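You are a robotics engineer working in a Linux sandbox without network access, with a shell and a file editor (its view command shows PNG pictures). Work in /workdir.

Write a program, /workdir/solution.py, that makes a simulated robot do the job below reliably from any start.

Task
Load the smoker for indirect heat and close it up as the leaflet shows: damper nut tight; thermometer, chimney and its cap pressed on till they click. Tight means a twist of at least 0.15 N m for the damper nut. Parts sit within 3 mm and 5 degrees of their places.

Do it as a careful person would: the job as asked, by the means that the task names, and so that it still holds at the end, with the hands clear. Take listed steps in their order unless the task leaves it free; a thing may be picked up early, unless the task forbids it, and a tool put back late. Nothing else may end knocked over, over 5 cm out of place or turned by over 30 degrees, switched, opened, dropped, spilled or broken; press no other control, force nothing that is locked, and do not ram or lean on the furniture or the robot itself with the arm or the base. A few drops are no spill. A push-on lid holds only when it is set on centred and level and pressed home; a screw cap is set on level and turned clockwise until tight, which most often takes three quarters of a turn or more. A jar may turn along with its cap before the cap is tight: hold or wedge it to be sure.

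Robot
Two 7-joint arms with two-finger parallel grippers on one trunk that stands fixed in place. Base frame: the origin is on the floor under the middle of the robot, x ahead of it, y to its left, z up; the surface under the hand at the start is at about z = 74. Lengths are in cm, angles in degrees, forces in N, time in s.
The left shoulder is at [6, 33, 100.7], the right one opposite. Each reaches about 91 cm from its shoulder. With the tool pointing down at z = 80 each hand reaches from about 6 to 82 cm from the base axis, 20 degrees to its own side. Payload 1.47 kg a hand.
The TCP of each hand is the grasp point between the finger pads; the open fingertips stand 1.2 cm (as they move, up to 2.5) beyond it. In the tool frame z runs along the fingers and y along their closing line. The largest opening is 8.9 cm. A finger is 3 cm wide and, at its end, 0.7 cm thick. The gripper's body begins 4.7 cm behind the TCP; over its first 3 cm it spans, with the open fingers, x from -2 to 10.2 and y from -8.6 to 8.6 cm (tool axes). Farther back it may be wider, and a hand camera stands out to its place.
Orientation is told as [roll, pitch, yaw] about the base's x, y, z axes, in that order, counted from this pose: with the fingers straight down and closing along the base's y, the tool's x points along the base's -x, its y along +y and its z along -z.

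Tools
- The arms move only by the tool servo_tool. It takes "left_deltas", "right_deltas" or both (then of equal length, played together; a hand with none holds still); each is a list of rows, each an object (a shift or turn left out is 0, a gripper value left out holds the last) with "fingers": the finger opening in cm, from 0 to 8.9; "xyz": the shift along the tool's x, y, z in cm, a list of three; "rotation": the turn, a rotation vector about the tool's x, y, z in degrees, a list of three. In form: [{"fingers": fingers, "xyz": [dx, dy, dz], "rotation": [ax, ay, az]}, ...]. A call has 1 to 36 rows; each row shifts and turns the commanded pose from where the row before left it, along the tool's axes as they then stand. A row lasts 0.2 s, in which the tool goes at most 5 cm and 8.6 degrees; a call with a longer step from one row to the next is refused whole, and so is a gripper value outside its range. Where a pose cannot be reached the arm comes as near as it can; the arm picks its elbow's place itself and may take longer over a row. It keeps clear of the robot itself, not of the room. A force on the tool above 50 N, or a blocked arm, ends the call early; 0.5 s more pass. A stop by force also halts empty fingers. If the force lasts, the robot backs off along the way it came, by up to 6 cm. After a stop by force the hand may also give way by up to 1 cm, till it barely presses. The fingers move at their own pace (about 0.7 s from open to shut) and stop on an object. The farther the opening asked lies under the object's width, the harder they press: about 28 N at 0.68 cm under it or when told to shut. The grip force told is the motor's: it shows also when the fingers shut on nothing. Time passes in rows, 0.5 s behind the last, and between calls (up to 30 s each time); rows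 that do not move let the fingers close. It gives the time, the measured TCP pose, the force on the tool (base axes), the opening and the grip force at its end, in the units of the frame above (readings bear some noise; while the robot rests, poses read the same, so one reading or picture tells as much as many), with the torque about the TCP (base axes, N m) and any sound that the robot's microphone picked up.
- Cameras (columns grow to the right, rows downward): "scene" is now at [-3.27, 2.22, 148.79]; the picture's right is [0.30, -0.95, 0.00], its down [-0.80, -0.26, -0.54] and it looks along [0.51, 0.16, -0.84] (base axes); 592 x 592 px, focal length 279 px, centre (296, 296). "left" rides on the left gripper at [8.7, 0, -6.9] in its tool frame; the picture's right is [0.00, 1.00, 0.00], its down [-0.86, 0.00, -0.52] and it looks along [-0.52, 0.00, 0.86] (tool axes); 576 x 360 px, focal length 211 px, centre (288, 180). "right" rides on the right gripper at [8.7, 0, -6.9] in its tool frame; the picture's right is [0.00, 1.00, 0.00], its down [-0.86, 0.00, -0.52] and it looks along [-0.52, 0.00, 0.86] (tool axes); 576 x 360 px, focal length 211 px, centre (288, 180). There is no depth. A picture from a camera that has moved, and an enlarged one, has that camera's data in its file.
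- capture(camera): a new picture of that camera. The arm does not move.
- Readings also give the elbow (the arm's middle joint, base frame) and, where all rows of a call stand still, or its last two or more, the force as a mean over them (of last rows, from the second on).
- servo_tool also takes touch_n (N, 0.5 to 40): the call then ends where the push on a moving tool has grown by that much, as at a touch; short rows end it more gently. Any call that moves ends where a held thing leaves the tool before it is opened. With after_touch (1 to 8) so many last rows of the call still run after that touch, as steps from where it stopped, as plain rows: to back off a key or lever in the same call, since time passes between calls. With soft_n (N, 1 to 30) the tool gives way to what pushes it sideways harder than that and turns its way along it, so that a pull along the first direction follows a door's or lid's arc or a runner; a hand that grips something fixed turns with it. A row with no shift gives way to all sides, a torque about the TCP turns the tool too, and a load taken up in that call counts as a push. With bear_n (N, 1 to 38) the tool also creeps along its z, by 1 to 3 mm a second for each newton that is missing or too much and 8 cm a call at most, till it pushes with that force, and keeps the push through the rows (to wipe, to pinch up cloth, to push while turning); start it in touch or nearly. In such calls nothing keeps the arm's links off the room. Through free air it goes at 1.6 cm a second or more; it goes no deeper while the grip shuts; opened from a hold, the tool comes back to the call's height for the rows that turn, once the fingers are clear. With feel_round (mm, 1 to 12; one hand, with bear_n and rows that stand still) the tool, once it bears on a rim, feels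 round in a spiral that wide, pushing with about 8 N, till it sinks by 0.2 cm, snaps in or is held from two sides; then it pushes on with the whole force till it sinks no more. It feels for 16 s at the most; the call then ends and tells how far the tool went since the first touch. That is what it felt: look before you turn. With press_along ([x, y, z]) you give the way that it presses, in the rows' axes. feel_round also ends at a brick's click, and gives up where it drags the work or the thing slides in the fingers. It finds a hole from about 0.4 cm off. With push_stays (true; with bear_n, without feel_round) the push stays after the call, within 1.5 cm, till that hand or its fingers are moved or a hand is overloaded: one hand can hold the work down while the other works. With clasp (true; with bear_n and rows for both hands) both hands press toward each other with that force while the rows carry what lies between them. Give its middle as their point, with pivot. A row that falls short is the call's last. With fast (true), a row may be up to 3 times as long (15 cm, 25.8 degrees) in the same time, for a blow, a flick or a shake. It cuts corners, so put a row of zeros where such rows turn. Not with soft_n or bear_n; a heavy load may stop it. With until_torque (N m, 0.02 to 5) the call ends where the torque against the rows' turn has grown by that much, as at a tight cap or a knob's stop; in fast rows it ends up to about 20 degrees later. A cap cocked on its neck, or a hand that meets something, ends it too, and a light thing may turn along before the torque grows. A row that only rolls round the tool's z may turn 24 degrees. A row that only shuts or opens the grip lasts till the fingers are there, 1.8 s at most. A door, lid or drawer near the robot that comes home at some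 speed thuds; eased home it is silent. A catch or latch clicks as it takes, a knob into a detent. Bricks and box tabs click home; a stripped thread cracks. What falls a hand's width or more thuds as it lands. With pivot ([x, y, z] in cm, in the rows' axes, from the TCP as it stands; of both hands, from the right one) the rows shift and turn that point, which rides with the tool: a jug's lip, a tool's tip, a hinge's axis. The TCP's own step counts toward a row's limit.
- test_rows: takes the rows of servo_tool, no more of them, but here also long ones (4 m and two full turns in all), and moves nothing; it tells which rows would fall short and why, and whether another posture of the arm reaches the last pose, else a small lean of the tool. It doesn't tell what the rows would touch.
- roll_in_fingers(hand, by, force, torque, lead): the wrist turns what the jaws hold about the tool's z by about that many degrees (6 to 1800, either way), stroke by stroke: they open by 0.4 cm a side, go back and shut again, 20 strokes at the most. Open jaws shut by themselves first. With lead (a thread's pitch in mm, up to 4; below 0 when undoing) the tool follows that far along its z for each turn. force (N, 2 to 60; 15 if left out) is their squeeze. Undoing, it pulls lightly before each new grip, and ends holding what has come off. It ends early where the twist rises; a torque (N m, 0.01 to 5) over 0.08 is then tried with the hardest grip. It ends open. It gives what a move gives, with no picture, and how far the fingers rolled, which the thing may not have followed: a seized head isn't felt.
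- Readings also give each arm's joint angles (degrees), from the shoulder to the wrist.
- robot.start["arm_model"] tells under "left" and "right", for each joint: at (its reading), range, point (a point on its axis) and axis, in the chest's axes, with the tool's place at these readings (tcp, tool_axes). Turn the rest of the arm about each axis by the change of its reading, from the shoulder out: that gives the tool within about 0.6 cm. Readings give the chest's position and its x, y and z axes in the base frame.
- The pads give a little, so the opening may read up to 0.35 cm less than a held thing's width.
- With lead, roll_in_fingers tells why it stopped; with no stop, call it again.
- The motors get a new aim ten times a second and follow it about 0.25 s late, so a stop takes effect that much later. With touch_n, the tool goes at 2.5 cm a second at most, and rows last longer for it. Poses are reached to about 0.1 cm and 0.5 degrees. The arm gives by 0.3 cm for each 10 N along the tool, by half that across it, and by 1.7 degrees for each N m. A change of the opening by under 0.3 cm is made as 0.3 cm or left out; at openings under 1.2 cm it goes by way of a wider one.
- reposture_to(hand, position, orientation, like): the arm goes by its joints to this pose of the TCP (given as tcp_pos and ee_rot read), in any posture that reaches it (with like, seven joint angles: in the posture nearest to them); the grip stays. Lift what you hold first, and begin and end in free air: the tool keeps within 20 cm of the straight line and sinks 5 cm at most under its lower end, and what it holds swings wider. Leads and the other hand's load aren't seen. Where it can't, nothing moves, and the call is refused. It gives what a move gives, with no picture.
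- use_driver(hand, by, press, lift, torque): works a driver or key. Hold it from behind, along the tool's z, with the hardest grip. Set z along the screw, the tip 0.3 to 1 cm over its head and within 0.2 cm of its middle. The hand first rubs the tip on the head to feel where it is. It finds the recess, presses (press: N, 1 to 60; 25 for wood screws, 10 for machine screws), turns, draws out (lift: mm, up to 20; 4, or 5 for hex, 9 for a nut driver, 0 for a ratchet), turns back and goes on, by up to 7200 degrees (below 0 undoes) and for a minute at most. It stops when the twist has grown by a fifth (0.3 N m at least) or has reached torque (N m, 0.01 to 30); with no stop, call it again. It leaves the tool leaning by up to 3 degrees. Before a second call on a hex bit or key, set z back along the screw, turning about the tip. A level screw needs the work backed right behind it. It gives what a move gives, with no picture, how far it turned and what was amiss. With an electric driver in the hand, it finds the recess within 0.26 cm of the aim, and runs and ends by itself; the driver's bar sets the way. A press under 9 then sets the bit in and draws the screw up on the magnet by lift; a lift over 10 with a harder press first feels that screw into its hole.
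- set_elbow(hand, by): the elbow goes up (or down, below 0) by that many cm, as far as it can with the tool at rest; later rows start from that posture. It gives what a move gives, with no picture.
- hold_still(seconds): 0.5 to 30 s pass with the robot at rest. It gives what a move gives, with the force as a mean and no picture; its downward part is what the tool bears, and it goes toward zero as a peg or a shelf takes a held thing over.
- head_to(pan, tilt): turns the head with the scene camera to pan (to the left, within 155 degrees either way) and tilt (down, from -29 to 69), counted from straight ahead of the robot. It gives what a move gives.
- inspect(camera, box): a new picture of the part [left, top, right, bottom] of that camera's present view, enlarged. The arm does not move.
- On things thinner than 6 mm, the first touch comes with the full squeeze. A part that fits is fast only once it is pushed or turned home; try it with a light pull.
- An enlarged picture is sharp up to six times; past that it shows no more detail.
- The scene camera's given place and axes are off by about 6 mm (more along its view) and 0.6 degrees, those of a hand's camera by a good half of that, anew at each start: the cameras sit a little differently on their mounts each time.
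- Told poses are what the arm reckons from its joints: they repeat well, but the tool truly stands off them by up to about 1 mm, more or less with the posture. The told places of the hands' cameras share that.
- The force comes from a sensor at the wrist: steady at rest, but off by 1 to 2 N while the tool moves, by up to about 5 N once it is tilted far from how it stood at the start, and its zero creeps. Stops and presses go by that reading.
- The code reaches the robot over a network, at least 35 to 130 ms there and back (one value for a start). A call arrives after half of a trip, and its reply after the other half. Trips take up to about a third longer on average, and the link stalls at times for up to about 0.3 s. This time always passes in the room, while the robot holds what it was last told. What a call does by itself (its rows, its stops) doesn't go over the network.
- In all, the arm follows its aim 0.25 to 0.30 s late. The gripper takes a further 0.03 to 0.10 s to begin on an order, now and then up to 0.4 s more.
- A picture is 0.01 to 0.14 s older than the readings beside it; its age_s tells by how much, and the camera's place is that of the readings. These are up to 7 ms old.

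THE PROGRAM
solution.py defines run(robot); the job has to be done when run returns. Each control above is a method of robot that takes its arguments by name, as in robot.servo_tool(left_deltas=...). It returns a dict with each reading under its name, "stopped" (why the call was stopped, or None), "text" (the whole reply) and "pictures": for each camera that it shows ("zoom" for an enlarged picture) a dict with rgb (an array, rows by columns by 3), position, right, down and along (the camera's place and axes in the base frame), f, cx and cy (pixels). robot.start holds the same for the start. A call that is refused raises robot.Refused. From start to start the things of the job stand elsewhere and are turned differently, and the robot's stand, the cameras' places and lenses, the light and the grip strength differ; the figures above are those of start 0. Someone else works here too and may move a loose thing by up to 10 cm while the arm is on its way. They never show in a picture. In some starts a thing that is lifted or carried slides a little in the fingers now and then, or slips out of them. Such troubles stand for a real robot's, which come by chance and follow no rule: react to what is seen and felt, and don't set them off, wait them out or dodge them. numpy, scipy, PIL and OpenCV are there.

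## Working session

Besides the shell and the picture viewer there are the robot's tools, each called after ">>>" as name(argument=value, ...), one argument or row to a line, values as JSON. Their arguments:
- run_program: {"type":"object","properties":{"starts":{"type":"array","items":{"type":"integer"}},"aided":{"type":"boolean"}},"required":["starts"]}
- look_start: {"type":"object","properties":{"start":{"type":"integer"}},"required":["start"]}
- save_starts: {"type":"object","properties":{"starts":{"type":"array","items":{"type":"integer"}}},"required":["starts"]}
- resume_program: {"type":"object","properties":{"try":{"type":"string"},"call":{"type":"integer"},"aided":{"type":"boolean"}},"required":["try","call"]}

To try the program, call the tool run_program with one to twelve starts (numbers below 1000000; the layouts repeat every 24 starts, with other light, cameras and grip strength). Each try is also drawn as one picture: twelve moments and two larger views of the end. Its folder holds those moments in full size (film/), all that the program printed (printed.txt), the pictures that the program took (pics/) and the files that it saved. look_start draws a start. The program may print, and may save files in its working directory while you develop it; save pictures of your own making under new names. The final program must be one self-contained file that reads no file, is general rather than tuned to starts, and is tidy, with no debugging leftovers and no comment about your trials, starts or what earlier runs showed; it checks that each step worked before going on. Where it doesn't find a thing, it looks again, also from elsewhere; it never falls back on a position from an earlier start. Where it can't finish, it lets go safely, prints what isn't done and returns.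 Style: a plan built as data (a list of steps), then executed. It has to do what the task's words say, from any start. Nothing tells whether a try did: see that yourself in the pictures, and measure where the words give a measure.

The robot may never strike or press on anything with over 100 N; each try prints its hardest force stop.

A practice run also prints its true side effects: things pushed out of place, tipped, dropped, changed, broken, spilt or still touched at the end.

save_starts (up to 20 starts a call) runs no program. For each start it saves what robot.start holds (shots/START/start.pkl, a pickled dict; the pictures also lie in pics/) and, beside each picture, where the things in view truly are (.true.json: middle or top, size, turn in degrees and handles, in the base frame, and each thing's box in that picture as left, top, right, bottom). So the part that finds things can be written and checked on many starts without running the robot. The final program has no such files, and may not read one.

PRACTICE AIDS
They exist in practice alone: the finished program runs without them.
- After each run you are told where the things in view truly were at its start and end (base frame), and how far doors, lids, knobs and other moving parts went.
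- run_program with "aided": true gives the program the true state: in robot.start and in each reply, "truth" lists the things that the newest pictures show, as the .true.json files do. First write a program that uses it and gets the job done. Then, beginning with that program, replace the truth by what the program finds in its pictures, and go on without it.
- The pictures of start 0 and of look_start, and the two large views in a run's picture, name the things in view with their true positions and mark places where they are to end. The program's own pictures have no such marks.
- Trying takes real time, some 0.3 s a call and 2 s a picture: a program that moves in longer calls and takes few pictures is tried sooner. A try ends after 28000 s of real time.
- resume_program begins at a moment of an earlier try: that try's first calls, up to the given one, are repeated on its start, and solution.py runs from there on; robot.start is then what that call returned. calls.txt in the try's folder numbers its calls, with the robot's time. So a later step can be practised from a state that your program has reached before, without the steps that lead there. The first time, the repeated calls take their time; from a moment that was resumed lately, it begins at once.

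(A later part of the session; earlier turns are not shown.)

View /workdir/runs/026_start29/film.png

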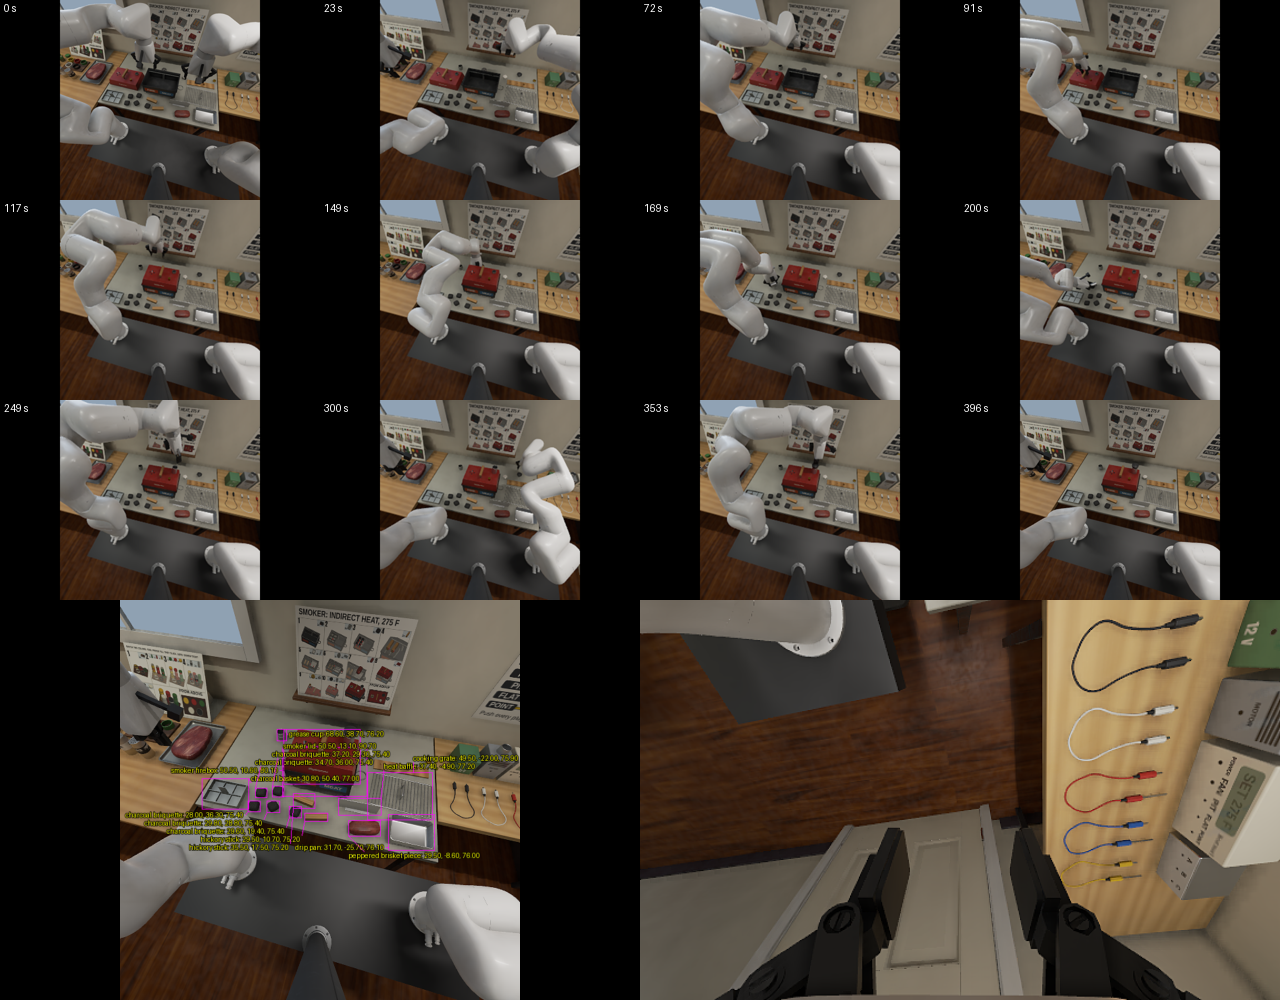

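```bash
cd /workdir; for r in 023_start0 023_start29 023_start31 023_start35; do tail -1 runs/$r/log.txt; awk '{print $4}' runs/$r/calls.txt | sort | uniq -c | tr '\n' ' '; echo; grep "== step" runs/$r/log.txt | awk '{print $3, $(NF-4), $(NF-2), $NF}' | tr '\n' ';'; echo; done; cat dev/sm.sh; cat src/10_geometry.py | sed -n 1,206p
```

```text
END calls 289 t 452.1 real 584
     18 capture      67 inspect       1 reposture_to     140 servo_tool      63 test_rows 
0 0 0 0;1 33 43.2 114;2 72 133.2 209;3 149 243.0 334;3 233 375.8 493;3 239 382.2 501;3 281 440.5 573;
END calls 1219 t 2005.7 real 3210
     76 capture     250 inspect       6 reposture_to       3 roll_in_fingers     650 servo_tool     234 test_rows 
0 0 0 0;1 32 41.4 110;2 69 126.3 198;3 101 168.3 247;4 132 208.0 301;5 179 270.2 381;6 210 310.7 435;7 240 347.4 483;8 272 390.9 542;8 295 423.2 578;9 328 464.8 633;10 351 495.1 676;11 388 553.5 753;11 497 692.3 929;12 549 767.9 999;13 584 834.0 1084;14 619 888.5 1145;15 648 928.7 1198;16 648 928.7 1198;17 648 928.7 1198;18 648 928.7 1198;19 648 928.7 1198;20 648 928.7 1198;21 686 983.1 1278;21 733 1098.4 1461;22 776 1151.0 1520;23 823 1235.0 1655;24 835 1404.2 2047;24 881 1486.5 2202;24 930 1556.4 2337;25 1008 1653.4 2520;26 1017 1667.9 2547;27 1082 1783.2 2769;28 1092 1800.5 2806;29 1131 1867.8 2914;29 1145 1898.5 2978;29 1156 1915.3 3024;29 1204 1980.6 3151;
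END calls 851 t 1504.2 real 2160
     40 capture     179 inspect       4 reposture_to       3 roll_in_fingers     459 servo_tool     166 test_rows 
0 0 0 0;1 32 39.0 113;2 62 113.5 194;3 94 150.7 237;4 155 229.8 340;5 187 267.7 389;6 224 312.1 449;7 255 349.6 498;8 289 398.8 562;9 318 432.3 606;10 341 459.1 644;11 376 518.2 722;12 406 563.4 773;12 426 610.1 816;13 477 721.4 927;14 516 777.9 982;15 548 824.9 1026;16 548 824.9 1026;17 548 824.9 1026;18 548 824.9 1026;19 548 824.9 1026;20 548 824.9 1026;21 579 863.2 1088;22 621 942.2 1187;23 653 987.8 1260;24 671 1168.0 1579;25 712 1242.2 1702;26 720 1254.3 1725;27 791 1387.0 1964;28 802 1404.0 2000;29 839 1473.9 2108;
END calls 272 t 410.8 real 564
     34 capture      63 inspect       2 reposture_to     109 servo_tool      64 test_rows 
0 0 0 0;1 105 162.8 257;2 137 226.5 332;2 215 332.8 462;2 221 338.6 470;2 263 395.2 547;
# sm.sh RUN : summary of the steps of all starts of a run
for d in /workdir/runs/$1*; do echo "#### $(basename $d)"; python - $d/log.txt <<'PY'
import sys,re
out=[];cur=''
for l in open(sys.argv[1]):
    l=l.rstrip()
    if l.startswith('== step'):
        m=re.match(r'== step (\d+) (\w+) (?:the )?(.*?)(?: in its place| within reach| home)? call (\d+)',l); out.append(f"|{m[1]} {'' if m[2]=='put' else m[2]+' '}{m[3].split()[-1][:5]} c{m[4]}")
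    elif 'TRUE offset' in l:
        m=re.search(r'\[(.*)\] yaw (\S+) tilt (\S+)',l); v=[round(10*float(x)) for x in m[1].split()]; out.append(f"T{v[0]},{v[1]},{v[2]}/{m[2]}"+(f"/t{m[3]}" if float(m[3])>1.5 else ''))
    elif 'degrees off' in l: m=re.search(r'([\d.]+) (?:mm|cm) and ([\d.]+)',l); out.append(f"e{float(m[1])*(10 if ' cm ' in l else 1):.1f}/{float(m[2]):.0f}")
    elif 'SLID' in l: out.append('SLID')
    elif 'TRUTH moved' in l: out.append('\n   '+re.sub(r'\s+',' ',l)+'\n')
    elif not l.startswith(' ') or l.startswith('  File'): out.append('\n   !'+l[:170]+'\n')
print(re.sub(r'\n\s*\n','\n',' '.join(out)))
PY
done
# ---------------------------------------------------------------------------------------- geometry

def frame(x=0.0, y=0.0, z=0.0, yaw=0.0):
    c, s = np.cos(np.radians(yaw)), np.sin(np.radians(yaw))
    return np.array([[c, -s, 0, x], [s, c, 0, y], [0, 0, 1, z], [0, 0, 0, 1.0]])


def turn(x=0.0, y=0.0, z=0.0):
    """The pose turned by a rotation vector."""
    pose = np.eye(4)
    pose[:3, :3] = cv2.Rodrigues(np.radians([x, y, z]))[0]
    return pose


def twist(motion):
    """The pose of a shift and a rotation vector; the inverse of motion_of."""
    return frame(*motion[:3]) @ turn(*motion[3:])


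def motion_of(pose):
    return np.r_[pose[:3, 3], Rotation.from_matrix(pose[:3, :3]).as_rotvec(degrees=True)]


def inverse(pose):
    return np.linalg.inv(pose)


def apply(pose, points):
    return np.asarray(points) @ pose[:3, :3].T + pose[:3, 3]


def raised(pose, by):
    return frame(z=by) @ pose


def length(vectors):
    return np.linalg.norm(vectors, axis=-1)


def unit(vectors):
    return vectors / (length(vectors)[..., None] + 1e-12)


def angle_between(a, b):
    return np.degrees(np.arccos(np.clip(np.sum(unit(a) * unit(b), axis=-1), -1, 1)))


def yaw_of(pose):
    return np.degrees(np.arctan2(pose[..., 1, 0] - pose[..., 0, 1], pose[..., 0, 0] + pose[..., 1, 1]))


def tilt_of(pose):
    return np.degrees(np.arccos(np.clip(pose[..., 2, 2], -1, 1)))


def gap(a, b):
    """The distance and the angle between two poses."""
    motion = motion_of(inverse(a) @ b)
    return length(motion[:3]), length(motion[3:])


def between(a, b, share):
    motion = motion_of(inverse(a) @ b)
    return a @ twist(share * motion)


def slide(pose, goal, point):
    """The motion in the level plane that comes nearest to taking a body, about a point of it, from a pose to a goal."""
    return frame(*apply(goal, point)[:2], 0, yaw_of(goal @ inverse(pose))) @ frame(*-apply(pose, point)[:2])


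def spread_out(poses, points):
    """The points as they stand at each of the poses, as arrays of x, y and z."""
    return np.moveaxis(poses[:, :3, :3].astype(np.float32) @ points.T.astype(np.float32)
                       + poses[:, :3, 3:].astype(np.float32), 1, 0)


def block(x0, x1, y0, y1, z0, z1):
    return np.array(list(product((x0, x1), (y0, y1), (z0, z1))), float)


def circle(radius, z, x=0.0, y=0.0, sides=32):
    a = np.arange(sides) * 2 * np.pi / sides
    return np.c_[x + radius * np.cos(a), y + radius * np.sin(a), np.full(sides, z)]


def cylinder(radius, z0, z1, x=0.0, y=0.0, sides=32):
    return np.vstack([circle(radius, z, x, y, sides) for z in (z0, z1)])


def oblong(half_x, half_y, z, radius=0.0):
    """A level rectangle with rounded corners, as a closed line."""
    arc = np.linspace(0, 90, 7) if radius else np.array([45.0])
    a = np.radians(np.concatenate([arc + 90 * k for k in range(4)]))
    sx, sy = np.repeat([1, -1, -1, 1], len(arc)), np.repeat([1, 1, -1, -1], len(arc))
    return np.c_[sx * (half_x - radius) + radius * np.cos(a),
                 sy * (half_y - radius) + radius * np.sin(a), np.full(len(a), z)]


def rod(start, end, radius):
    axis = unit(np.subtract(end, start, dtype=float))
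    across = unit(np.cross(axis, (0, 0, 1) if abs(axis[2]) < 0.9 else (1, 0, 0)))
    ring = circle(radius, 0, sides=12) @ np.array([across, np.cross(axis, across), axis])
    return np.vstack([ring + start, ring + end])


def walls(section):
    """Four mitred walls round a rectangle, from the (half x, half y, z) corners of their section."""
    return [np.array([[x * (s if end else t), y * (t if end else s), z] for x, y, z in section for t in BOTH])
            for s in BOTH for end in (True, False)]


def lump(half_x, half_y, half_z, round_up, round_about):
    """A superellipsoid that stands on z = 0."""
    def power(t, e):
        return np.sign(t) * np.abs(t) ** e
    u, v = np.meshgrid(np.radians(np.arange(0, 360, 15)), np.radians(np.arange(-80, 81, 20)))
    girth = power(np.cos(v), round_up)
    return np.stack([half_x * girth * power(np.cos(u), round_about), half_y * girth * power(np.sin(u), round_about),
                     half_z * (1 + power(np.sin(v), round_up))], axis=-1).reshape(-1, 3)


def skin(solid, spacing):
    """Points all over the surface of a convex solid."""
    points = []
    for a, b, c in solid[ConvexHull(solid).simplices]:
        n = int(max(length(b - a), length(c - a), length(c - b)) / spacing * 1.5) + 1
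        i, j = np.triu_indices(n + 1)
        points.append(a + np.outer(i / n, b - a) + np.outer((j - i) / n, c - a))
    points = np.vstack([solid] + points)
    return points[np.unique(np.round(points / spacing), axis=0, return_index=True)[1]]


class Shape:
    """Convex solids, with closed lines (marks) on their level faces where holes and dials show."""

    CREASE = np.cos(np.radians(38))

    def __init__(self, solids, marks=(), spacing=0.3):
        self.solids = solids
        self.corners = np.vstack(solids)
        self.middle = (self.corners.min(0) + self.corners.max(0)) / 2
        self.radius = length(self.corners - self.middle).max()
        self.balls = np.array([[*s.mean(0), length(s - s.mean(0)).max()] for s in solids])
        self.planes, edges = [], []
        for solid in solids:
            hull = ConvexHull(solid)
            faces = hull.equations
            self.planes.append(faces[np.unique(faces.round(4), axis=0, return_index=True)[1]])
            for i, corner in product(range(len(faces)), range(3)):
                j = hull.neighbors[i, corner]
                if j > i and faces[i, :3] @ faces[j, :3] < 0.99995:
                    edges.append((*solid[np.delete(hull.simplices[i], corner)], faces[i, :3], faces[j, :3]))
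        for mark in marks:
            facing = (0, 0, 1.0 if mark[0, 2] > 0 else -1.0)
            edges += [(a, b, facing, facing) for a, b in zip(mark, np.roll(mark, 1, axis=0))]
        a, b, face_a, face_b = np.array(edges).transpose(1, 0, 2)
        counts = np.maximum(np.round(length(b - a) / spacing), 1).astype(int)
        edge = np.repeat(np.arange(len(a)), counts)
        share = np.concatenate([(np.arange(n) + 0.5) / n for n in counts])[:, None]
        self.points = a[edge] * (1 - share) + b[edge] * share
        self.along, self.span = unit(b - a)[edge], (length(b - a) / counts)[edge]
        self.face_a, self.face_b = face_a[edge], face_b[edge]
        bend = np.sum(self.face_a * self.face_b, axis=1)
        self.sharp = (bend < self.CREASE) | (bend == 1)

    def hides(self, points, eye):
        """Which of the points this shape hides from the eye."""
        hidden = np.zeros(len(points), bool)
        rays, to_balls = eye - points, self.balls[None, :, :3] - points[:, None]
        share = np.clip(np.einsum("psk,pk->ps", to_balls, rays) / np.sum(rays ** 2, axis=1)[:, None], 0, 1)
        near = length(to_balls - share[..., None] * rays[:, None]) < self.balls[:, 3]
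        for planes, close in zip(self.planes, near.T):
            index = np.flatnonzero(close & ~hidden)
            if len(index):
                a = points[index] @ planes[:, :3].T + planes[:, 3] + 0.02
                b = planes[:, :3] @ eye + planes[:, 3] + 0.02
                crossing = a / (a - b + 1e-12)
                enter = np.where(a > 0, np.where(b >= 0, 9, crossing), 0).max(1)
                leave = np.where((a <= 0) & (b > 0), crossing, 1).min(1)
                hidden[index] = enter < leave
        return hidden

    def outline(self, eye):
        """The edge points that show from the eye, their directions and the length each stands for."""
        rays = eye - self.points
        front_a, front_b = np.sum(rays * self.face_a, axis=1) > 0, np.sum(rays * self.face_b, axis=1) > 0
        index = np.flatnonzero((front_a != front_b) | (self.sharp & front_a & front_b))
        index = index[~self.hides(self.points[index], eye)]
        grazing = unit(np.cross(self.face_a[index] + self.face_b[index], rays[index]))
        along = np.where(self.sharp[index, None], self.along[index], grazing)
        seen_length = np.abs(np.sum(self.along[index] * np.cross(unit(np.cross(rays[index], along)),
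                                                                  unit(rays[index])), axis=1))
        return self.points[index], along, self.span[index] * seen_length

    @cached_property
    def hull(self):
        return self.corners[ConvexHull(self.corners).vertices]

    @cached_property
    def hull_planes(self):
        return ConvexHull(self.hull).equations

    @cached_property
    def surface(self):
        return np.vstack([skin(solid, max(0.4, self.radius / 12)) for solid in self.solids])
```

```bash
cd /workdir; cat dev/drops.py; python dev/drops.py 2>&1 | tail -50; for r in runs/01[7-9]* runs/02*; do echo "$r picks $(grep -c 'choose.*cost' $r/log.txt) lost $(grep -c 'left the fingers' $r/log.txt) slid $(grep -c SLID $r/log.txt)"; done
```

```text
"""where dropped parts land, in the tool's level axes (x across, y closing; y sign so that the hand leans to +y)"""
from fake import *
import re,glob
for f in sorted(glob.glob(f'/workdir/runs/{sys.argv[1]}*/log.txt')):
    d=f[:-7]
    for s in open(f).read().split('== step ')[1:]:
        if sys.argv[2] not in s[:60] or 'TRUE offset' not in s: continue
        ch=re.findall(r'drop ([\d.]+) tilts (\S+) tip\[(.*?)\]',s)[-1]; L=s.split('\n')
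        i=max(k for k,l in enumerate(L) if l.startswith('  load v')); v=int(re.search(r'v(\d+)',L[i])[1]); true=np.array(re.search(r'true\[(.*?)\]',L[i])[1].split(),float); tt=re.search(r'tilt (\S+)',L[i])[1]
        est=np.array(re.search(r'at\[(.*?)\]',L[i])[1].split(),float)
        j=next(k for k in range(i,len(L)) if re.search(r' g0\.[0-3] ',L[k])); m=re.search(r'p(\[.*?\]) r(\[.*?\])',L[j]); p,r=eval(m[1]),eval(m[2])
        P=frame(*p); P[:3,:3]=Rotation.from_euler('xyz',r,degrees=True).as_matrix(); P=P@DOWN
        v2=int(re.search(r'refit v(\d+)','\n'.join(L[j:]))[1]); tr=pickle.load(open(f'{d}v{v2:03d}.pkl','rb'))['truth']; a=apply(P,true)
        x=min(tr,key=lambda x:length(np.array(x['centre'])-a)); move=np.array(x['centre'])-a
        y=unit(P[:3,1]*[1,1,0]); up=-P[:3,2]; y*=np.sign(up@y+1e-6); xx=np.cross(y,[0,0,1]); xx*=np.sign(up@xx+1e-6)
        print(d[-3:-1],s[:2],'drop',ch[0],ch[1],'tipz',ch[2].split()[2],'roll %.0f pitch %.0f'%(np.degrees(np.arcsin(up@y)),np.degrees(np.arcsin(up@xx))),'tilt',tt,'esterr',(est-true).round(2),'move',np.array([move@xx,move@y,move[2]]).round(2),re.search(r'TRUE offset \D*(\[.*)',s)[1])
Traceback (most recent call last):
  File "/workdir/dev/drops.py", line 4, in <module>
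    for f in sorted(glob.glob(f'/workdir/runs/{sys.argv[1]}*/log.txt')):
                                               ~~~~~~~~^^^
IndexError: list index out of range
runs/017_start24 picks 15 lost 0 slid 27
runs/017_start26 picks 15 lost 0 slid 14
runs/017_start29 picks 18 lost 3 slid 23
runs/017_start33 picks 16 lost 0 slid 38
runs/018_start24 picks 9 lost 3 slid 0
runs/018_start26 picks 19 lost 0 slid 4
runs/018_start29 picks 5 lost 1 slid 1
runs/018_start33 picks 18 lost 1 slid 1
runs/019_start33 picks 6 lost 0 slid 0
runs/020_start25 picks 5 lost 0 slid 2
runs/020_start27 picks 25 lost 0 slid 4
runs/020_start28 picks 6 lost 0 slid 2
runs/020_start32 picks 24 lost 0 slid 7
runs/021_start25 picks 3 lost 0 slid 0
runs/021_start27 picks 6 lost 0 slid 0
runs/021_start28 picks 7 lost 0 slid 1
runs/021_start32 picks 7 lost 0 slid 1
runs/022_start31 picks 3 lost 0 slid 0
runs/022_start34 picks 3 lost 0 slid 0
runs/023_start0 picks 3 lost 0 slid 0
runs/023_start29 picks 26 lost 1 slid 5
runs/023_start31 picks 21 lost 0 slid 1
runs/023_start35 picks 2 lost 0 slid 0
runs/024_start0 picks 7 lost 0 slid 2
runs/024_start29 picks 4 lost 0 slid 1
runs/024_start35 picks 7 lost 0 slid 0
runs/024_start53 picks 9 lost 0 slid 0
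runs/025_start24 picks 3 lost 0 slid 1
runs/025_start29 picks 4 lost 0 slid 1
runs/025_start35 picks 6 lost 0 slid 0
runs/025_start53 picks 4 lost 0 slid 0
runs/026_start29 picks 1 lost 0 slid 0
```

```bash
cd /workdir; for r in 017_start29 018_start24 018_start29 018_start33 023_start29; do echo "#### $r"; grep -n -B7 -A0 'left the fingers' runs/$r/log.txt | grep -v "^--" | sed -E 's/ J\[[^]]*\] e[0-9]+//; s/ T\[[^]]*\]//' | cut -c1-190 | head -40; grep -n "left the tool" runs/$r/log.txt | sed -E 's/ J\[[^]]*\] e[0-9]+//; s/ T\[[^]]*\]//' | cut -c1-250; done 2>&1 | head -130
```

```text
#### 017_start29
98-   c108 175s l 2  p[29.64,19.37,77.63] r[-0.1,0.3,81.4] F[0.0,0.2,0.2] w6.03 g0.1  
99-   c109 176s l 2  p[29.62,19.45,77.73] r[-0.1,0.3,81.4] F[0.0,0.4,-0.1] w6.03 g0.0  
100-   c110 177s l 2  p[29.64,19.36,77.65] r[-0.1,0.3,81.3] F[0.3,0.2,0.5] w6.03 g0.1  
101-   c111 179s l 2  p[29.64,19.36,77.67] r[-0.1,0.3,81.3] F[0.1,0.1,0.2] w4.23 g13.6  
102-  fit v33 briquette sup 0.84 at[29.68 19.36 75.41] yaw 81.3 tilt 2.2 d[-0.03 -0.08  0.06] r[ 2.5 -0.6  0.1] | truth d[-0.02  0.06  0.01] yaw -99.0 tilt 1
103-   c113 180s l 3  p[29.69,19.47,78.68] r[-0.1,0.3,81.4] F[-0.1,0.3,-0.4] w4.23 g13.8  
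104-   c114 182s l 3  p[29.67,19.42,81.69] r[-0.1,0.3,81.3] F[0.4,0.5,0.5] w3.68 g0.1 row 3 (left hand): the held thing left the tool; the commanded pose is now the measured one 
105:briquette: the briquette left the fingers
163-   c170 255s l 2  p[28.74,36.51,77.75] r[-18.1,-0.4,-81.2] F[-0.2,0.0,0.3] w6.09 g0.1  
164-   c171 256s l 2  p[28.75,36.51,77.75] r[-18.1,-0.4,-81.2] F[-0.1,0.0,0.1] w4.09 g7.4  
165-  fit v46 briquette sup 0.79 at[27.97 36.42 75.44] yaw 9.4 tilt 2.4 d[-0.04  0.02  0.04] r[-2.  -0.1  0.8] | truth d[0.07 0.12 0.04] yaw -81.0 tilt 0
166-   c173 258s l 3  p[28.76,36.52,78.8] r[-18.1,-0.4,-81.2] F[-0.1,-0.1,-0.3] w4.09 g7.5  
167-   c174 259s l 3  p[28.73,36.48,81.86] r[-18.1,-0.4,-81.2] F[0.1,0.2,-0.4] w4.09 g7.1  
168-  load v47 briquette at[0.02 0.   2.47] seen d[ 0.03 -0.03 -0.02] r[-0.   0.3 -0.3]   | true[-0.03 -0.1   2.49] tilt 0 (est 0)
169-   c177 262s l 18  p[44.18,28.13,91.67] r[-12.3,0.4,-138.1] F[-0.5,0.2,0.7] w3.77 g0.1 row 11 (left hand): the held thing left the tool; the commanded pose is now the measured one ['hear
170:briquette: the briquette left the fingers
320-   c315 452s r 2  p[28.27,22.1,78.03] r[-0.1,0.2,-178.3] F[0.0,0.3,0.0] w6.09 g0.1  
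321-   c316 453s r 2  p[28.26,22.11,78.03] r[-0.1,0.2,-178.3] F[0.1,0.3,0.0] w4.23 g13.3  
322-  fit v74 briquette sup 0.88 at[28.3  22.16 75.5 ] yaw -88.5 tilt 0.7 d[0.08 0.   0.06] r[-0.1  1.1 -0.1] | truth d[0.   0.06 0.1 ] yaw -88.0 tilt 0
323-   c318 455s r 3  p[28.27,22.12,79.07] r[-0.1,0.2,-178.3] F[0.1,0.2,-0.5] w4.23 g13.5  
324-   c319 456s r 3  p[28.27,22.08,82.05] r[-0.1,0.2,-178.3] F[0.0,0.2,-0.2] w4.23 g13.8  
325-  load v75 briquette at[-0.05  0.    2.63] seen d[ 0.03 -0.   -0.04] r[0.  0.7 0. ]   | true[0.03 0.11 2.7 ] tilt 0 (est 0)
326-   c322 458s r 13  p[35.38,20.35,91.35] r[0.0,-0.1,-179.0] F[-0.3,0.2,0.2] w3.68 g0.1 row 7 (right hand): the held thing left the tool; the commanded pose is now the measured one 
327:briquette: the briquette left the fingers
104:   c114 182s l 3  p[29.67,19.42,81.69] r[-0.1,0.3,81.3] F[0.4,0.5,0.5] w3.68 g0.1 row 3 (left hand): the held thing left the tool; the commanded pose is now the measured one 
169:   c177 262s l 18  p[44.18,28.13,91.67] r[-12.3,0.4,-138.1] F[-0.5,0.2,0.7] w3.77 g0.1 row 11 (left hand): the held thing left the tool; the commanded pose is now the measured one ['heard: thud']
326:   c322 458s r 13  p[35.38,20.35,91.35] r[0.0,-0.1,-179.0] F[-0.3,0.2,0.2] w3.68 g0.1 row 7 (right hand): the held thing left the tool; the commanded pose is now the measured one 
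#### 018_start24
95-   c90 152s l 4  p[68.18,41.43,83.8] r[0.0,0.1,85.2] F[0.2,0.3,-0.3] w4.36 g0.0  
96-   c91 154s l 4  p[68.2,41.5,89.79] r[0.0,0.1,85.2] F[0.2,0.2,-0.2] w4.36 g0.1  
97-   c93 156s l 7  p[66.58,32.64,92.6] r[-0.1,-10.5,79.8] F[-0.1,-0.5,0.3] w8.88 g0.1  
98-   c96 160s l 15  p[68.9,41.16,95.07] r[-0.3,15.9,160.3] F[0.6,-0.2,-0.6] w8.88 g0.2  
99-   c99 166s l 22  p[65.43,46.19,94.11] r[0.1,1.2,-60.2] F[0.1,0.1,-0.1] w8.88 g0.0  
100-  refit v31,29,30 lid s0.77 n6 at[52.25 44.79 79.15] yaw -93.4 tilt 0.0 d[-0.01 -0.01 -0.  ] | truth d[-0.05 -0.01 -0.05] yaw -94.0 tilt 0
101-  search 1 least 0.55 0.3s: briquette [68.54 40.78 75.4 ] yaw 84 tilt 0 sup 0.91
102:briquette: the briquette left the fingers
230-  refit v57,56,58 briquette s0.90 n6 at[36.78 28.04 75.4 ] yaw 0.0 tilt 0.0 d[ 0.    0.03 -0.  ] | truth d[-0.02 -0.06  0.  ] yaw -90.0 tilt 0
231-  refit v58,56,57 briquette s0.91 n6 at[36.58 18.33 75.4 ] yaw 65.8 tilt 0.0 d[-0.01 -0.    0.  ] | truth d[-0.02 -0.07  0.  ] yaw -114.0 tilt 0
232-  refit v57,58,56 lid s0.82 n6 at[52.25 44.79 79.15] yaw -93.4 tilt 0.0 d[ 0. -0. -0.] | truth d[-0.05 -0.01 -0.05] yaw -94.0 tilt 0
233-  refit v58,56,57 chimney pipe GONE s0.28 n5 at[38.3  23.2  75.95] yaw -2.0 tilt 90.0 d[0. 0. 0.]
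234-  search 2 least 0.55 1.1s: briquette [29.22 33.65 75.4 ] yaw 14 tilt 0 sup 0.89
235-  search 1 least 0.43 0.7s: 
236-  search 1 least 0.33 0.7s: 
237:briquette: the briquette left the fingers
255-   c255 377s l 14  p[47.07,14.98,92.73] r[0.0,-10.5,100.0] F[0.1,0.4,-0.1] w8.88 g0.1  
256-   c258 380s l 10  p[45.13,23.0,95.02] r[0.0,16.0,59.9] F[0.7,0.3,-0.5] w8.88 g0.0  
257-  refit v64,65,63 firebox s0.77 n6 at[50.49 10.64 81.44] yaw -90.0 tilt 0.0 d[-0.   -0.01 -0.  ] | truth d[-0.01  0.04  0.09] yaw -90.0 tilt 0
258-  refit v63,64,65 lid s0.79 n6 at[52.26 44.8  79.15] yaw -93.5 tilt 0.0 d[ 0.    0.01 -0.  ] | truth d[-0.04 -0.   -0.05] yaw -94.0 tilt 0
259-  search 2 least 0.55 0.9s: 
260-  search 2 least 0.43 0.9s: chimney pipe [56.89 33.49 82.15] yaw -4 tilt 90 sup 0.56
261-  search 1 least 0.33 0.3s: briquette [29.13 16.94 75.4 ] yaw 38 tilt 0 sup 0.40
262:briquette: the briquette left the fingers
93:   c88 150s l 3  p[68.17,41.44,81.74] r[0.0,0.1,85.2] F[0.1,-0.4,0.0] w3.84 g0.1 row 3 (left hand): the held thing left the tool; the commanded pose is now the measured one 
222:   c219 330s l 3  p[29.2,33.73,79.0] r[0.3,0.1,-165.1] F[0.1,0.3,-0.3] w3.76 g0.0 row 3 (left hand): the held thing left the tool; the commanded pose is now the measured one 
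250:   c247 367s l 18  p[45.58,23.72,91.61] r[-0.4,0.0,-174.6] F[0.4,0.2,0.0] w3.84 g0.1 row 12 (left hand): the held thing left the tool; the commanded pose is now the measured one 
#### 018_start29
131-  refit v37,39,38 briquette s0.75 n6 at[30.79 22.24 75.4 ] yaw 83.0 tilt 0.0 d[-0.02 -0.   -0.  ] | truth d[-0.01  0.04 -0.  ] yaw -98.0 tilt 0
132-  refit v37,39,38 briquette s0.76 n6 at[29.78 28.78 75.4 ] yaw 46.0 tilt 0.0 d[-0.01 -0.01 -0.  ] | truth d[-0.02 -0.02 -0.  ] yaw 138.0 tilt 0
133-  refit v38,39,37 lid s0.74 n6 at[51.65 45.92 79.15] yaw -91.3 tilt 0.0 d[ 0.01  0.01 -0.  ] | truth d[ 0.05  0.02 -0.05] yaw -91.0 tilt 0
134-  refit v37,39,38 vent damper s0.53 n6 at[73.4  15.64 74.4 ] yaw 21.1 tilt 0.0 d[-0.02 -0.02 -0.  ] | truth d[ 0.    0.04 -0.  ] yaw 111.0 tilt 0
135-  search 2 least 0.55 1.0s: 
136-  search 2 least 0.43 0.9s: 
137-  search 2 least 0.33 0.9s: briquette [40.07 24.26 78.3 ] yaw 3 tilt 0 sup 0.38
138:briquette: the briquette left the fingers
122:   c117 187s l 15  p[50.62,22.77,90.27] r[-0.3,0.2,-90.3] F[0.0,-0.1,0.2] w3.68 g0.0 row 15 (left hand): the held thing left the tool; the commanded pose is now the measured one ['heard: thud']
377:   c370 474s l 5  p[50.55,23.38,89.28] r[0.5,-0.3,90.2] F[0.1,0.1,-0.1] w3.68 g0.1 row 5 (left hand): the held thing left the tool; the commanded pose is now the measured one 
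#### 018_start33
131-  refit v38,37,36 briquette s0.84 n6 at[42.01 20.02 75.4 ] yaw -2.0 tilt 0.0 d[ 0.   -0.01 -0.  ] | truth d[ 0.01  0.02 -0.  ] yaw -93.0 tilt 0
132-  refit v37,38,36 briquette s0.80 n6 at[42.05 29.02 75.4 ] yaw 85.2 tilt 0.0 d[ 0.01  0.01 -0.  ] | truth d[ 0.05  0.02 -0.  ] yaw 175.0 tilt 0
133-  refit v36,37,38 briquette s0.82 n6 at[42.15 35.56 75.4 ] yaw -1.3 tilt 0.0 d[-0.  0. -0.] | truth d[ 0.05  0.06 -0.  ] yaw -92.0 tilt 0
134-  refit v36,37,38 briquette s0.81 n6 at[35.89 35.66 75.4 ] yaw 3.7 tilt 0.0 d[-0.    0.02 -0.  ] | truth d[ 0.09  0.06 -0.  ] yaw -87.0 tilt 0
135-  refit v37,36,38 hickory stick s0.63 n6 at[35.37 11.55 75.17] yaw 172.5 tilt 0.0 d[ 0.  0. -0.] | truth d[ 0.07  0.05 -0.03] yaw -8.0 tilt 0
136-  refit v38,36,37 lid s0.79 n6 at[56.84 44.2  79.15] yaw -95.2 tilt 0.0 d[ 0. -0. -0.] | truth d[ 0.04  0.   -0.05] yaw -95.0 tilt 0
137-  search 1 least 0.55 0.3s: briquette [35.49 29.06 75.4 ] yaw -5 tilt 0 sup 0.83
138:briquette: the briquette left the fingers
123:   c118 188s l 3  p[35.45,29.1,79.0] r[0.2,0.0,-94.7] F[-0.2,-0.2,0.4] w3.72 g0.0 row 3 (left hand): the held thing left the tool; the commanded pose is now the measured one 
#### 023_start29
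273-   c294 423s l 12  p[35.34,20.68,95.61] r[-0.1,-10.9,-120.1] F[-0.1,-0.1,-0.3] w8.87 g0.0  
274-  refit v90,88,89 firebox s0.59 n6 at[50.54 10.69 81.44] yaw -89.9 tilt 0.0 d[ 0.03 -0.02 -0.  ] | truth d[0.04 0.09 0.09] yaw -90.0 tilt 0
275-  refit v90,89,88 hickory stick s0.70 n6 at[35.52 17.45 75.18] yaw 170.6 tilt 0.0 d[-0.   -0.01 -0.  ] | truth d[ 0.02 -0.05 -0.02] yaw -10.0 tilt 0
276-  refit v89,88,90 heat baffle s0.72 n6 at[37.44 -4.95 77.17] yaw 0.8 tilt 0.0 d[ 0.02 -0.02  0.  ] | truth d[ 0.04 -0.05 -0.03] yaw 1.0 tilt 0
277-  refit v90,88,89 cooking grate s0.72 n6 at[ 49.43 -21.9   75.92] yaw 87.6 tilt 0.0 d[-0.  0.  0.] | truth d[-0.07  0.1   0.02] yaw -92.0 tilt 0
278-  refit v88,89,90 brisket s0.50 n6 at[29.5  -8.57 76.  ] yaw 12.6 tilt 0.0 d[ 0.    0.02 -0.  ] | truth d[ 0.    0.03 -0.  ] yaw 13.0 tilt 0
279-  search 1 least 0.55 0.4s: hickory stick [29.55 10.78 75.18] yaw 14 tilt 0 sup 0.67
280:put the hickory stick in its place: the hickory stick left the fingers
267:   c283 408s l 3  p[28.67,14.16,79.24] r[-0.2,0.4,103.7] F[0.2,0.1,0.6] w1.36 g0.1 row 3 (left hand): the held thing left the tool; the commanded pose is now the measured one 
945:   c1090 1798s l 3  p[54.57,4.31,99.51] r[0.1,-0.1,89.4] F[-0.6,0.3,0.1] w2.49 g0.0 row 3 (left hand): the held thing left the tool; the commanded pose is now the measured one 
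```

```bash
cd /workdir/dev; cp -r ../src snap/src_c11; cat off.py | head -60; cat fake.py; cat dry.py; cat dry.sh; cat ed.py; cat build.py
```

```text
"""offline helpers"""
import sys,pickle,json,time,glob
sys.path.insert(0,'/workdir/dev')
from sol import *
from geo import sheet
import smalltruth
np.set_printoptions(precision=2,suppress=True,linewidth=160)
def tool_of(t,e):
    T=frame(*t); T[:3,:3]=Rotation.from_euler('xyz',e,degrees=True).as_matrix()@np.diag([-1.,1,-1]); return T
ST={}
def load(f,cams,hand=None):
    d=pickle.load(open(f,'rb'))
    for h,(t,e,w) in d['tcp'].items():
        if np.linalg.norm(np.array(t)-d['position'])<12:
            import os
            st=os.path.dirname(f)+'/start.pkl'
            if not os.path.exists(st): st='/workdir/shots/0/start.pkl'
            if st not in ST: ST[st]=pickle.load(open(st,'rb'))
            S=ST[st]; cams[h].shift=S['pictures'][h]['position']-(tool_of(S[h+'_tcp_pos'],S[h+'_ee_rot'])@CAMERA_MOUNT)[:3,3]
            v=View(d,cams[h],w); v.hand=h; v.opening=w; v.rgb=d['rgb']; v.name=f; return v
NAMES={'smoker firebox':FIREBOX,'charcoal basket':BASKET,'charcoal briquette':BRIQUETTE,'hickory stick':STICK,'heat baffle':BAFFLE,'drip pan':PAN,'cooking grate':GRATE,'peppered brisket piece':MEAT,'smoker lid':LID,'vent damper':DAMPER,'grease cup':CUP,'damper nut':NUT,'lid thermometer':THERMOMETER,'chimney pipe':PIPE,'chimney cap':CAP,'fittings board':BOARD}
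def truth(s):
    out=[]
    for t in json.load(open(f'/workdir/runs/007_start{s}/truth.json')):
        k=NAMES.get(t['name'])
        if k and k not in(CUP,NUT,THERMOMETER,PIPE,CAP): out.append((k,np.array(t['centre']),t['yaw']))
    for k,t in zip((CUP,NUT,THERMOMETER,PIPE,CAP),smalltruth.S[s]): out.append((k,np.array(t[:3]),t[3]))
    return out
def overlay(v,things,gamma=.7,scale=1,others=None,crop=None,col=(0,255,0)):
    rgb=np.clip((v.image/16)**2,0,255)
    im=cv2.resize((255*(rgb/255.)**gamma).astype(np.uint8),None,fx=scale,fy=scale,interpolation=cv2.INTER_CUBIC); allp=[]
    for t in things:
        e=visible_edges(t,[v],things if others is None else others,2000).get(v)
        if e is None: continue
        uv=(v.project(apply(t.pose,e[0]))[0]+.5)*scale-.5; allp.append(uv)
        for u in uv: cv2.circle(im,tuple(np.round(u*16).astype(int)),8,col,-1,cv2.LINE_AA,4)
    c,_=cv2.findContours(cv2.resize(v.blind,None,fx=scale,fy=scale,interpolation=cv2.INTER_NEAREST),cv2.RETR_LIST,cv2.CHAIN_APPROX_SIMPLE); cv2.drawContours(im,c,-1,(0,160,255),1)
    if crop and allp:
        uv=np.vstack(allp); a=np.maximum(uv.min(0)-crop,0).astype(int); b=(uv.max(0)+crop).astype(int); im=im[a[1]:b[1],a[0]:b[0]]
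    return im
def loadv(run,i,st=None):
    d=pickle.load(open(f'{run}/v{i:03d}.pkl','rb')); p=d['picture']; p['rgb']=cv2.imdecode(p['rgb'],1)
    c=Camera(d['shift']); c.offset=d['offset'] if st is None else st['cams'][0 if d['hand']=='left' else 1][1]
    v=View(p,c,d['opening']); v.id=i; v.d=d; return v
KINDS={k.name:k for k in list(NAMES.values())+[BENCH]}
def things_of(v): return [Thing(KINDS[n],p) for n,p in v.d['things']]
"""offline planner harness: kinematic fake robot, no vision"""
import sys,pickle,time,json
sys.path.insert(0,'/workdir/dev')
import sol
from sol import *
from off import NAMES,truth,tool_of
import smalltruth
np.set_printoptions(precision=2,suppress=True,linewidth=160)
S0=pickle.load(open('/workdir/runs/016_start24/start0.pkl','rb'))
K={k.name:k for k in list(NAMES.values())+[BENCH]}
class Fake:
    class Refused(Exception): pass
    def __init__(s): s.start=dict(S0); s.P={h:PARKED[h].copy() for h in HANDS}; s.w={h:8.9 for h in HANDS}; s.start.update(s.read()); s.rows=0
    def read(s):
        r={'stopped':None,'text':''}
        for h,P in s.P.items():
            r[h+'_tcp_pos']=P[:3,3].tolist(); r[h+'_ee_rot']=Rotation.from_matrix((P@DOWN)[:3,:3]).as_euler('xyz',degrees=True).tolist(); r[h+'_grip_width']=s.w[h]; r[h+'_gripper_force']=10; r[h+'_elbow']=[0,0,125]; r[h+'_joint angles']=[0]*7
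        return r
    def servo_tool(s,**k):
        for h in HANDS:
            for row in k.get(h+'_deltas',[]):
                s.rows+=1
                s.P[h]=s.P[h]@twist(np.r_[row.get('xyz',[0,0,0]),row.get('rotation',[0,0,0])]); s.w[h]=row.get('fingers',s.w[h])
        return s.read()
    def test_rows(s,**k): return {}
    def reposture_to(s,**k): return s.read()
def restore(path):
    st=pickle.load(open(path,'rb')); job=Job(Fake(),PLAN); I=job.scene.inventory
    for t,x in zip(I,st['things']): t.pose,t.support,t.base,t.found=x[1],x[2],None if x[3] is None else I[x[3]],x[4]
    return job
def world(s):
    kn,_=pickle.load(open(f'/workdir/dev/known/known{s}.pkl','rb'))
    T=[Thing(K[n],p) for n,p in kn if K[n] is not PIPE]; x,y,z,yaw=smalltruth.S[s][3]
    T.append(Thing(PIPE,frame(x,y,74,yaw+90)@PIPE.rests[1]))
    if not any(t.kind is CAP for t in T):
        x,y,z,yaw=smalltruth.S[s][4]; T.append(Thing(CAP,frame(x,y,74,yaw)@CAP.rests[1]))
    for t in T: straighten(t)
    job=Job(Fake(),PLAN); job.scene.inventory=T; job.scene.bench=T[0]
    return job
PUTS=[s for s in PLAN if hasattr(s,'place')]
"""whole job on a kinematic fake robot, no vision. dry.py [-v] layout[:seed] ..."""
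from fake import *
import io,contextlib,traceback
V='-v' in sys.argv
class G: width=0; log=[]
def servo_tool(s,**k):
    if k.get('touch_n')==2.5: return s.read()
    for h in HANDS:
        for row in k.get(h+'_deltas',[]):
            s.rows+=1; s.P[h]=s.P[h]@twist(np.r_[row.get('xyz',[0,0,0]),row.get('rotation',[0,0,0])])
            if 'fingers' in row: s.w[h]=max(row['fingers'],G.width)
    return {**s.read(),'heard':'snap' if k.get('bear_n',0)>10 else None}
Fake.servo_tool=servo_tool
Fake.roll_in_fingers=lambda s,**k:{**s.read(),'stopped':'torque asked for'}
Arm.look=lambda *a,**k:None
def refit(s,t,*a,**k): t.support=1; t.views=(1,); return True
Scene.refit=refit; Scene.survey=lambda *a:None; sol.trace_of=lambda *a:None
Scene.examine=lambda s,t:(s.look_round(t.middle,t.kind.shape.radius+3*t.kind.small,2+t.kind.small),setattr(t,'views',(1,)))
Handler.check_load=lambda *a:None; Landing.sight=lambda s:None
def wrap(cls,name,before=None,after=None):
    f=getattr(cls,name)
    def g(*a,**k):
        if before: before(*a,**k)
        r=f(*a,**k)
        if after: after(r,*a,**k)
        return r
    setattr(cls,name,g)
def short(k): return k.name.split()[-1][:5]
def desc(x): return f"{short(x.part.kind)} {x.arm.name[0]} c{x.cost:.1f}"+(f' d{x.drop:.1f}' if x.drop else '')+f' t{tilt_of(x.origin@x.grip@DOWN):.0f}/{tilt_of(x.goal@x.carry@DOWN):.0f}'+(f' tip{tilt_of(x.goal):.0f}' if tilt_of(x.goal)>1 else '')
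def onpick(s,x):
    G.width=x.hold.width
    if V or x.cost>(12 if x.part.kind is BRIQUETTE else 7): G.log.append(desc(x))
wrap(Handler,'pick',onpick,lambda *a:setattr(G,'width',0))
wrap(Handler,'grip_in_place',lambda s,p,h,*a:setattr(G,'width',h.width),lambda *a:setattr(G,'width',0))
wrap(Handler,'set_aside',lambda s,x,**k:G.log.append('STAGE '+desc(x)))
wrap(Handler,'draw_firebox',None,lambda r,s,b,by:G.log.append(f'DRAW {r} {b.pose[:2,3].round(1)}'))
wrap(Handler,'reach',None,lambda r,s,p,g,c,o,*a:(tilt_of(r[1]@DOWN)>(12 if p.kind is BRIQUETTE else 1)) and G.log.append(f'reach {short(p.kind)} o{o} t{tilt_of(r[1]@DOWN):.0f}'))
_verify=Put.verify
def verify(step,job,part,arm,*a):
    if part.kind is BRIQUETTE:
        try: job.handler.drag(part,step.seat(job,part))
        except Setback as e: G.log.append(str(e))
    _verify(step,job,part,arm,*a)
Put.verify=verify
def shuffle(job,seed):
    """moves loose things about a little, as other layouts might"""
    rng=np.random.default_rng(seed); T=job.scene.inventory; B=T[0].pose
    for t in T[1:]:
        if t.kind is BOARD: continue
        for _ in range(20):
            big=t.kind is FIREBOX; m=frame(*t.middle[:2]); new=frame(*rng.uniform(-1,1,2)*(0.5 if big else 5))@m@frame(yaw=rng.uniform(-1,1)*(12 if big else 180 if t.kind.small else 30))@inverse(m)@t.pose
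            c=apply(inverse(B)@new,t.kind.shape.hull)
            rel=Relief([o for o in T if o is not t],new[:3,3])
            if np.abs(c[:,0]).max()<31 and np.abs(c[:,1]).max()<47 and not ((c[:,0]>21.9)&(np.abs(c[:,1])<22.4)).any() and c[:,2].min()<.1 and rel.lift(new[None],t.kind.shape.surface,1.5)[0]<.05: t.pose=new; break
if __name__=='__main__':
  sol.ATTEMPTS=2
  for arg in [a for a in sys.argv[1:] if a!='-v']:
    s,*seed=map(int,arg.split(':')); job=world(s); G.log=[]; G.width=0; t0=time.time(); out=io.StringIO()
    if seed: shuffle(job,seed[0])
    with contextlib.redirect_stdout(out): job.work(); job.retire()
    bad=[l for l in out.getvalue().split('\n') if l and 'degrees off' not in l]
    print(arg,f'{time.time()-t0:.0f}s rows {job.scene.arms[0].robot.rows}','; '.join(G.log+bad),'LEFT %d %s'%(len(job.left),[t.middle.round() for t in job.scene.inventory if t.kind is job.left[0].part][:1]) if job.left else '',flush=True)
# dry.sh [seed]
cd /workdir; python dev/build.py >/dev/null; cd dev; export OMP_NUM_THREADS=1; S=${1:+:$1}
(python dry.py 0$S 1$S 2$S 3$S 4$S 5$S > /tmp/a.txt 2>&1 & python dry.py 6$S 7$S 8$S 9$S 10$S 11$S > /tmp/b.txt 2>&1; wait); cat /tmp/a.txt /tmp/b.txt
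def sub(p,a,b,n=1):
    p='/workdir/src/'+p if '/' not in p else p
    s=open(p).read(); assert a in s,(p,a); open(p,'w').write(s.replace(a,b) if n==0 else s.replace(a,b,n))
def between(p,a,b,new):
    p='/workdir/src/'+p if '/' not in p else p
    s=open(p).read(); i=s.index(a); j=s.index(b,i) if b else len(s); open(p,'w').write(s[:i]+new+s[j:])
import glob,sys
files=sorted(glob.glob('/workdir/src/[0-9]*.py'))
src='\n\n'.join(open(f).read().rstrip('\n')+'\n' for f in files)
open('/workdir/dev/sol.py','w').write(src)
if len(sys.argv)>1:
    extra=''.join('\n\n'+open(f).read() for f in sys.argv[1:] if f!='final')
    open('/workdir/solution.py','w').write(src+extra)
print(src.count('\n'),'lines')
```

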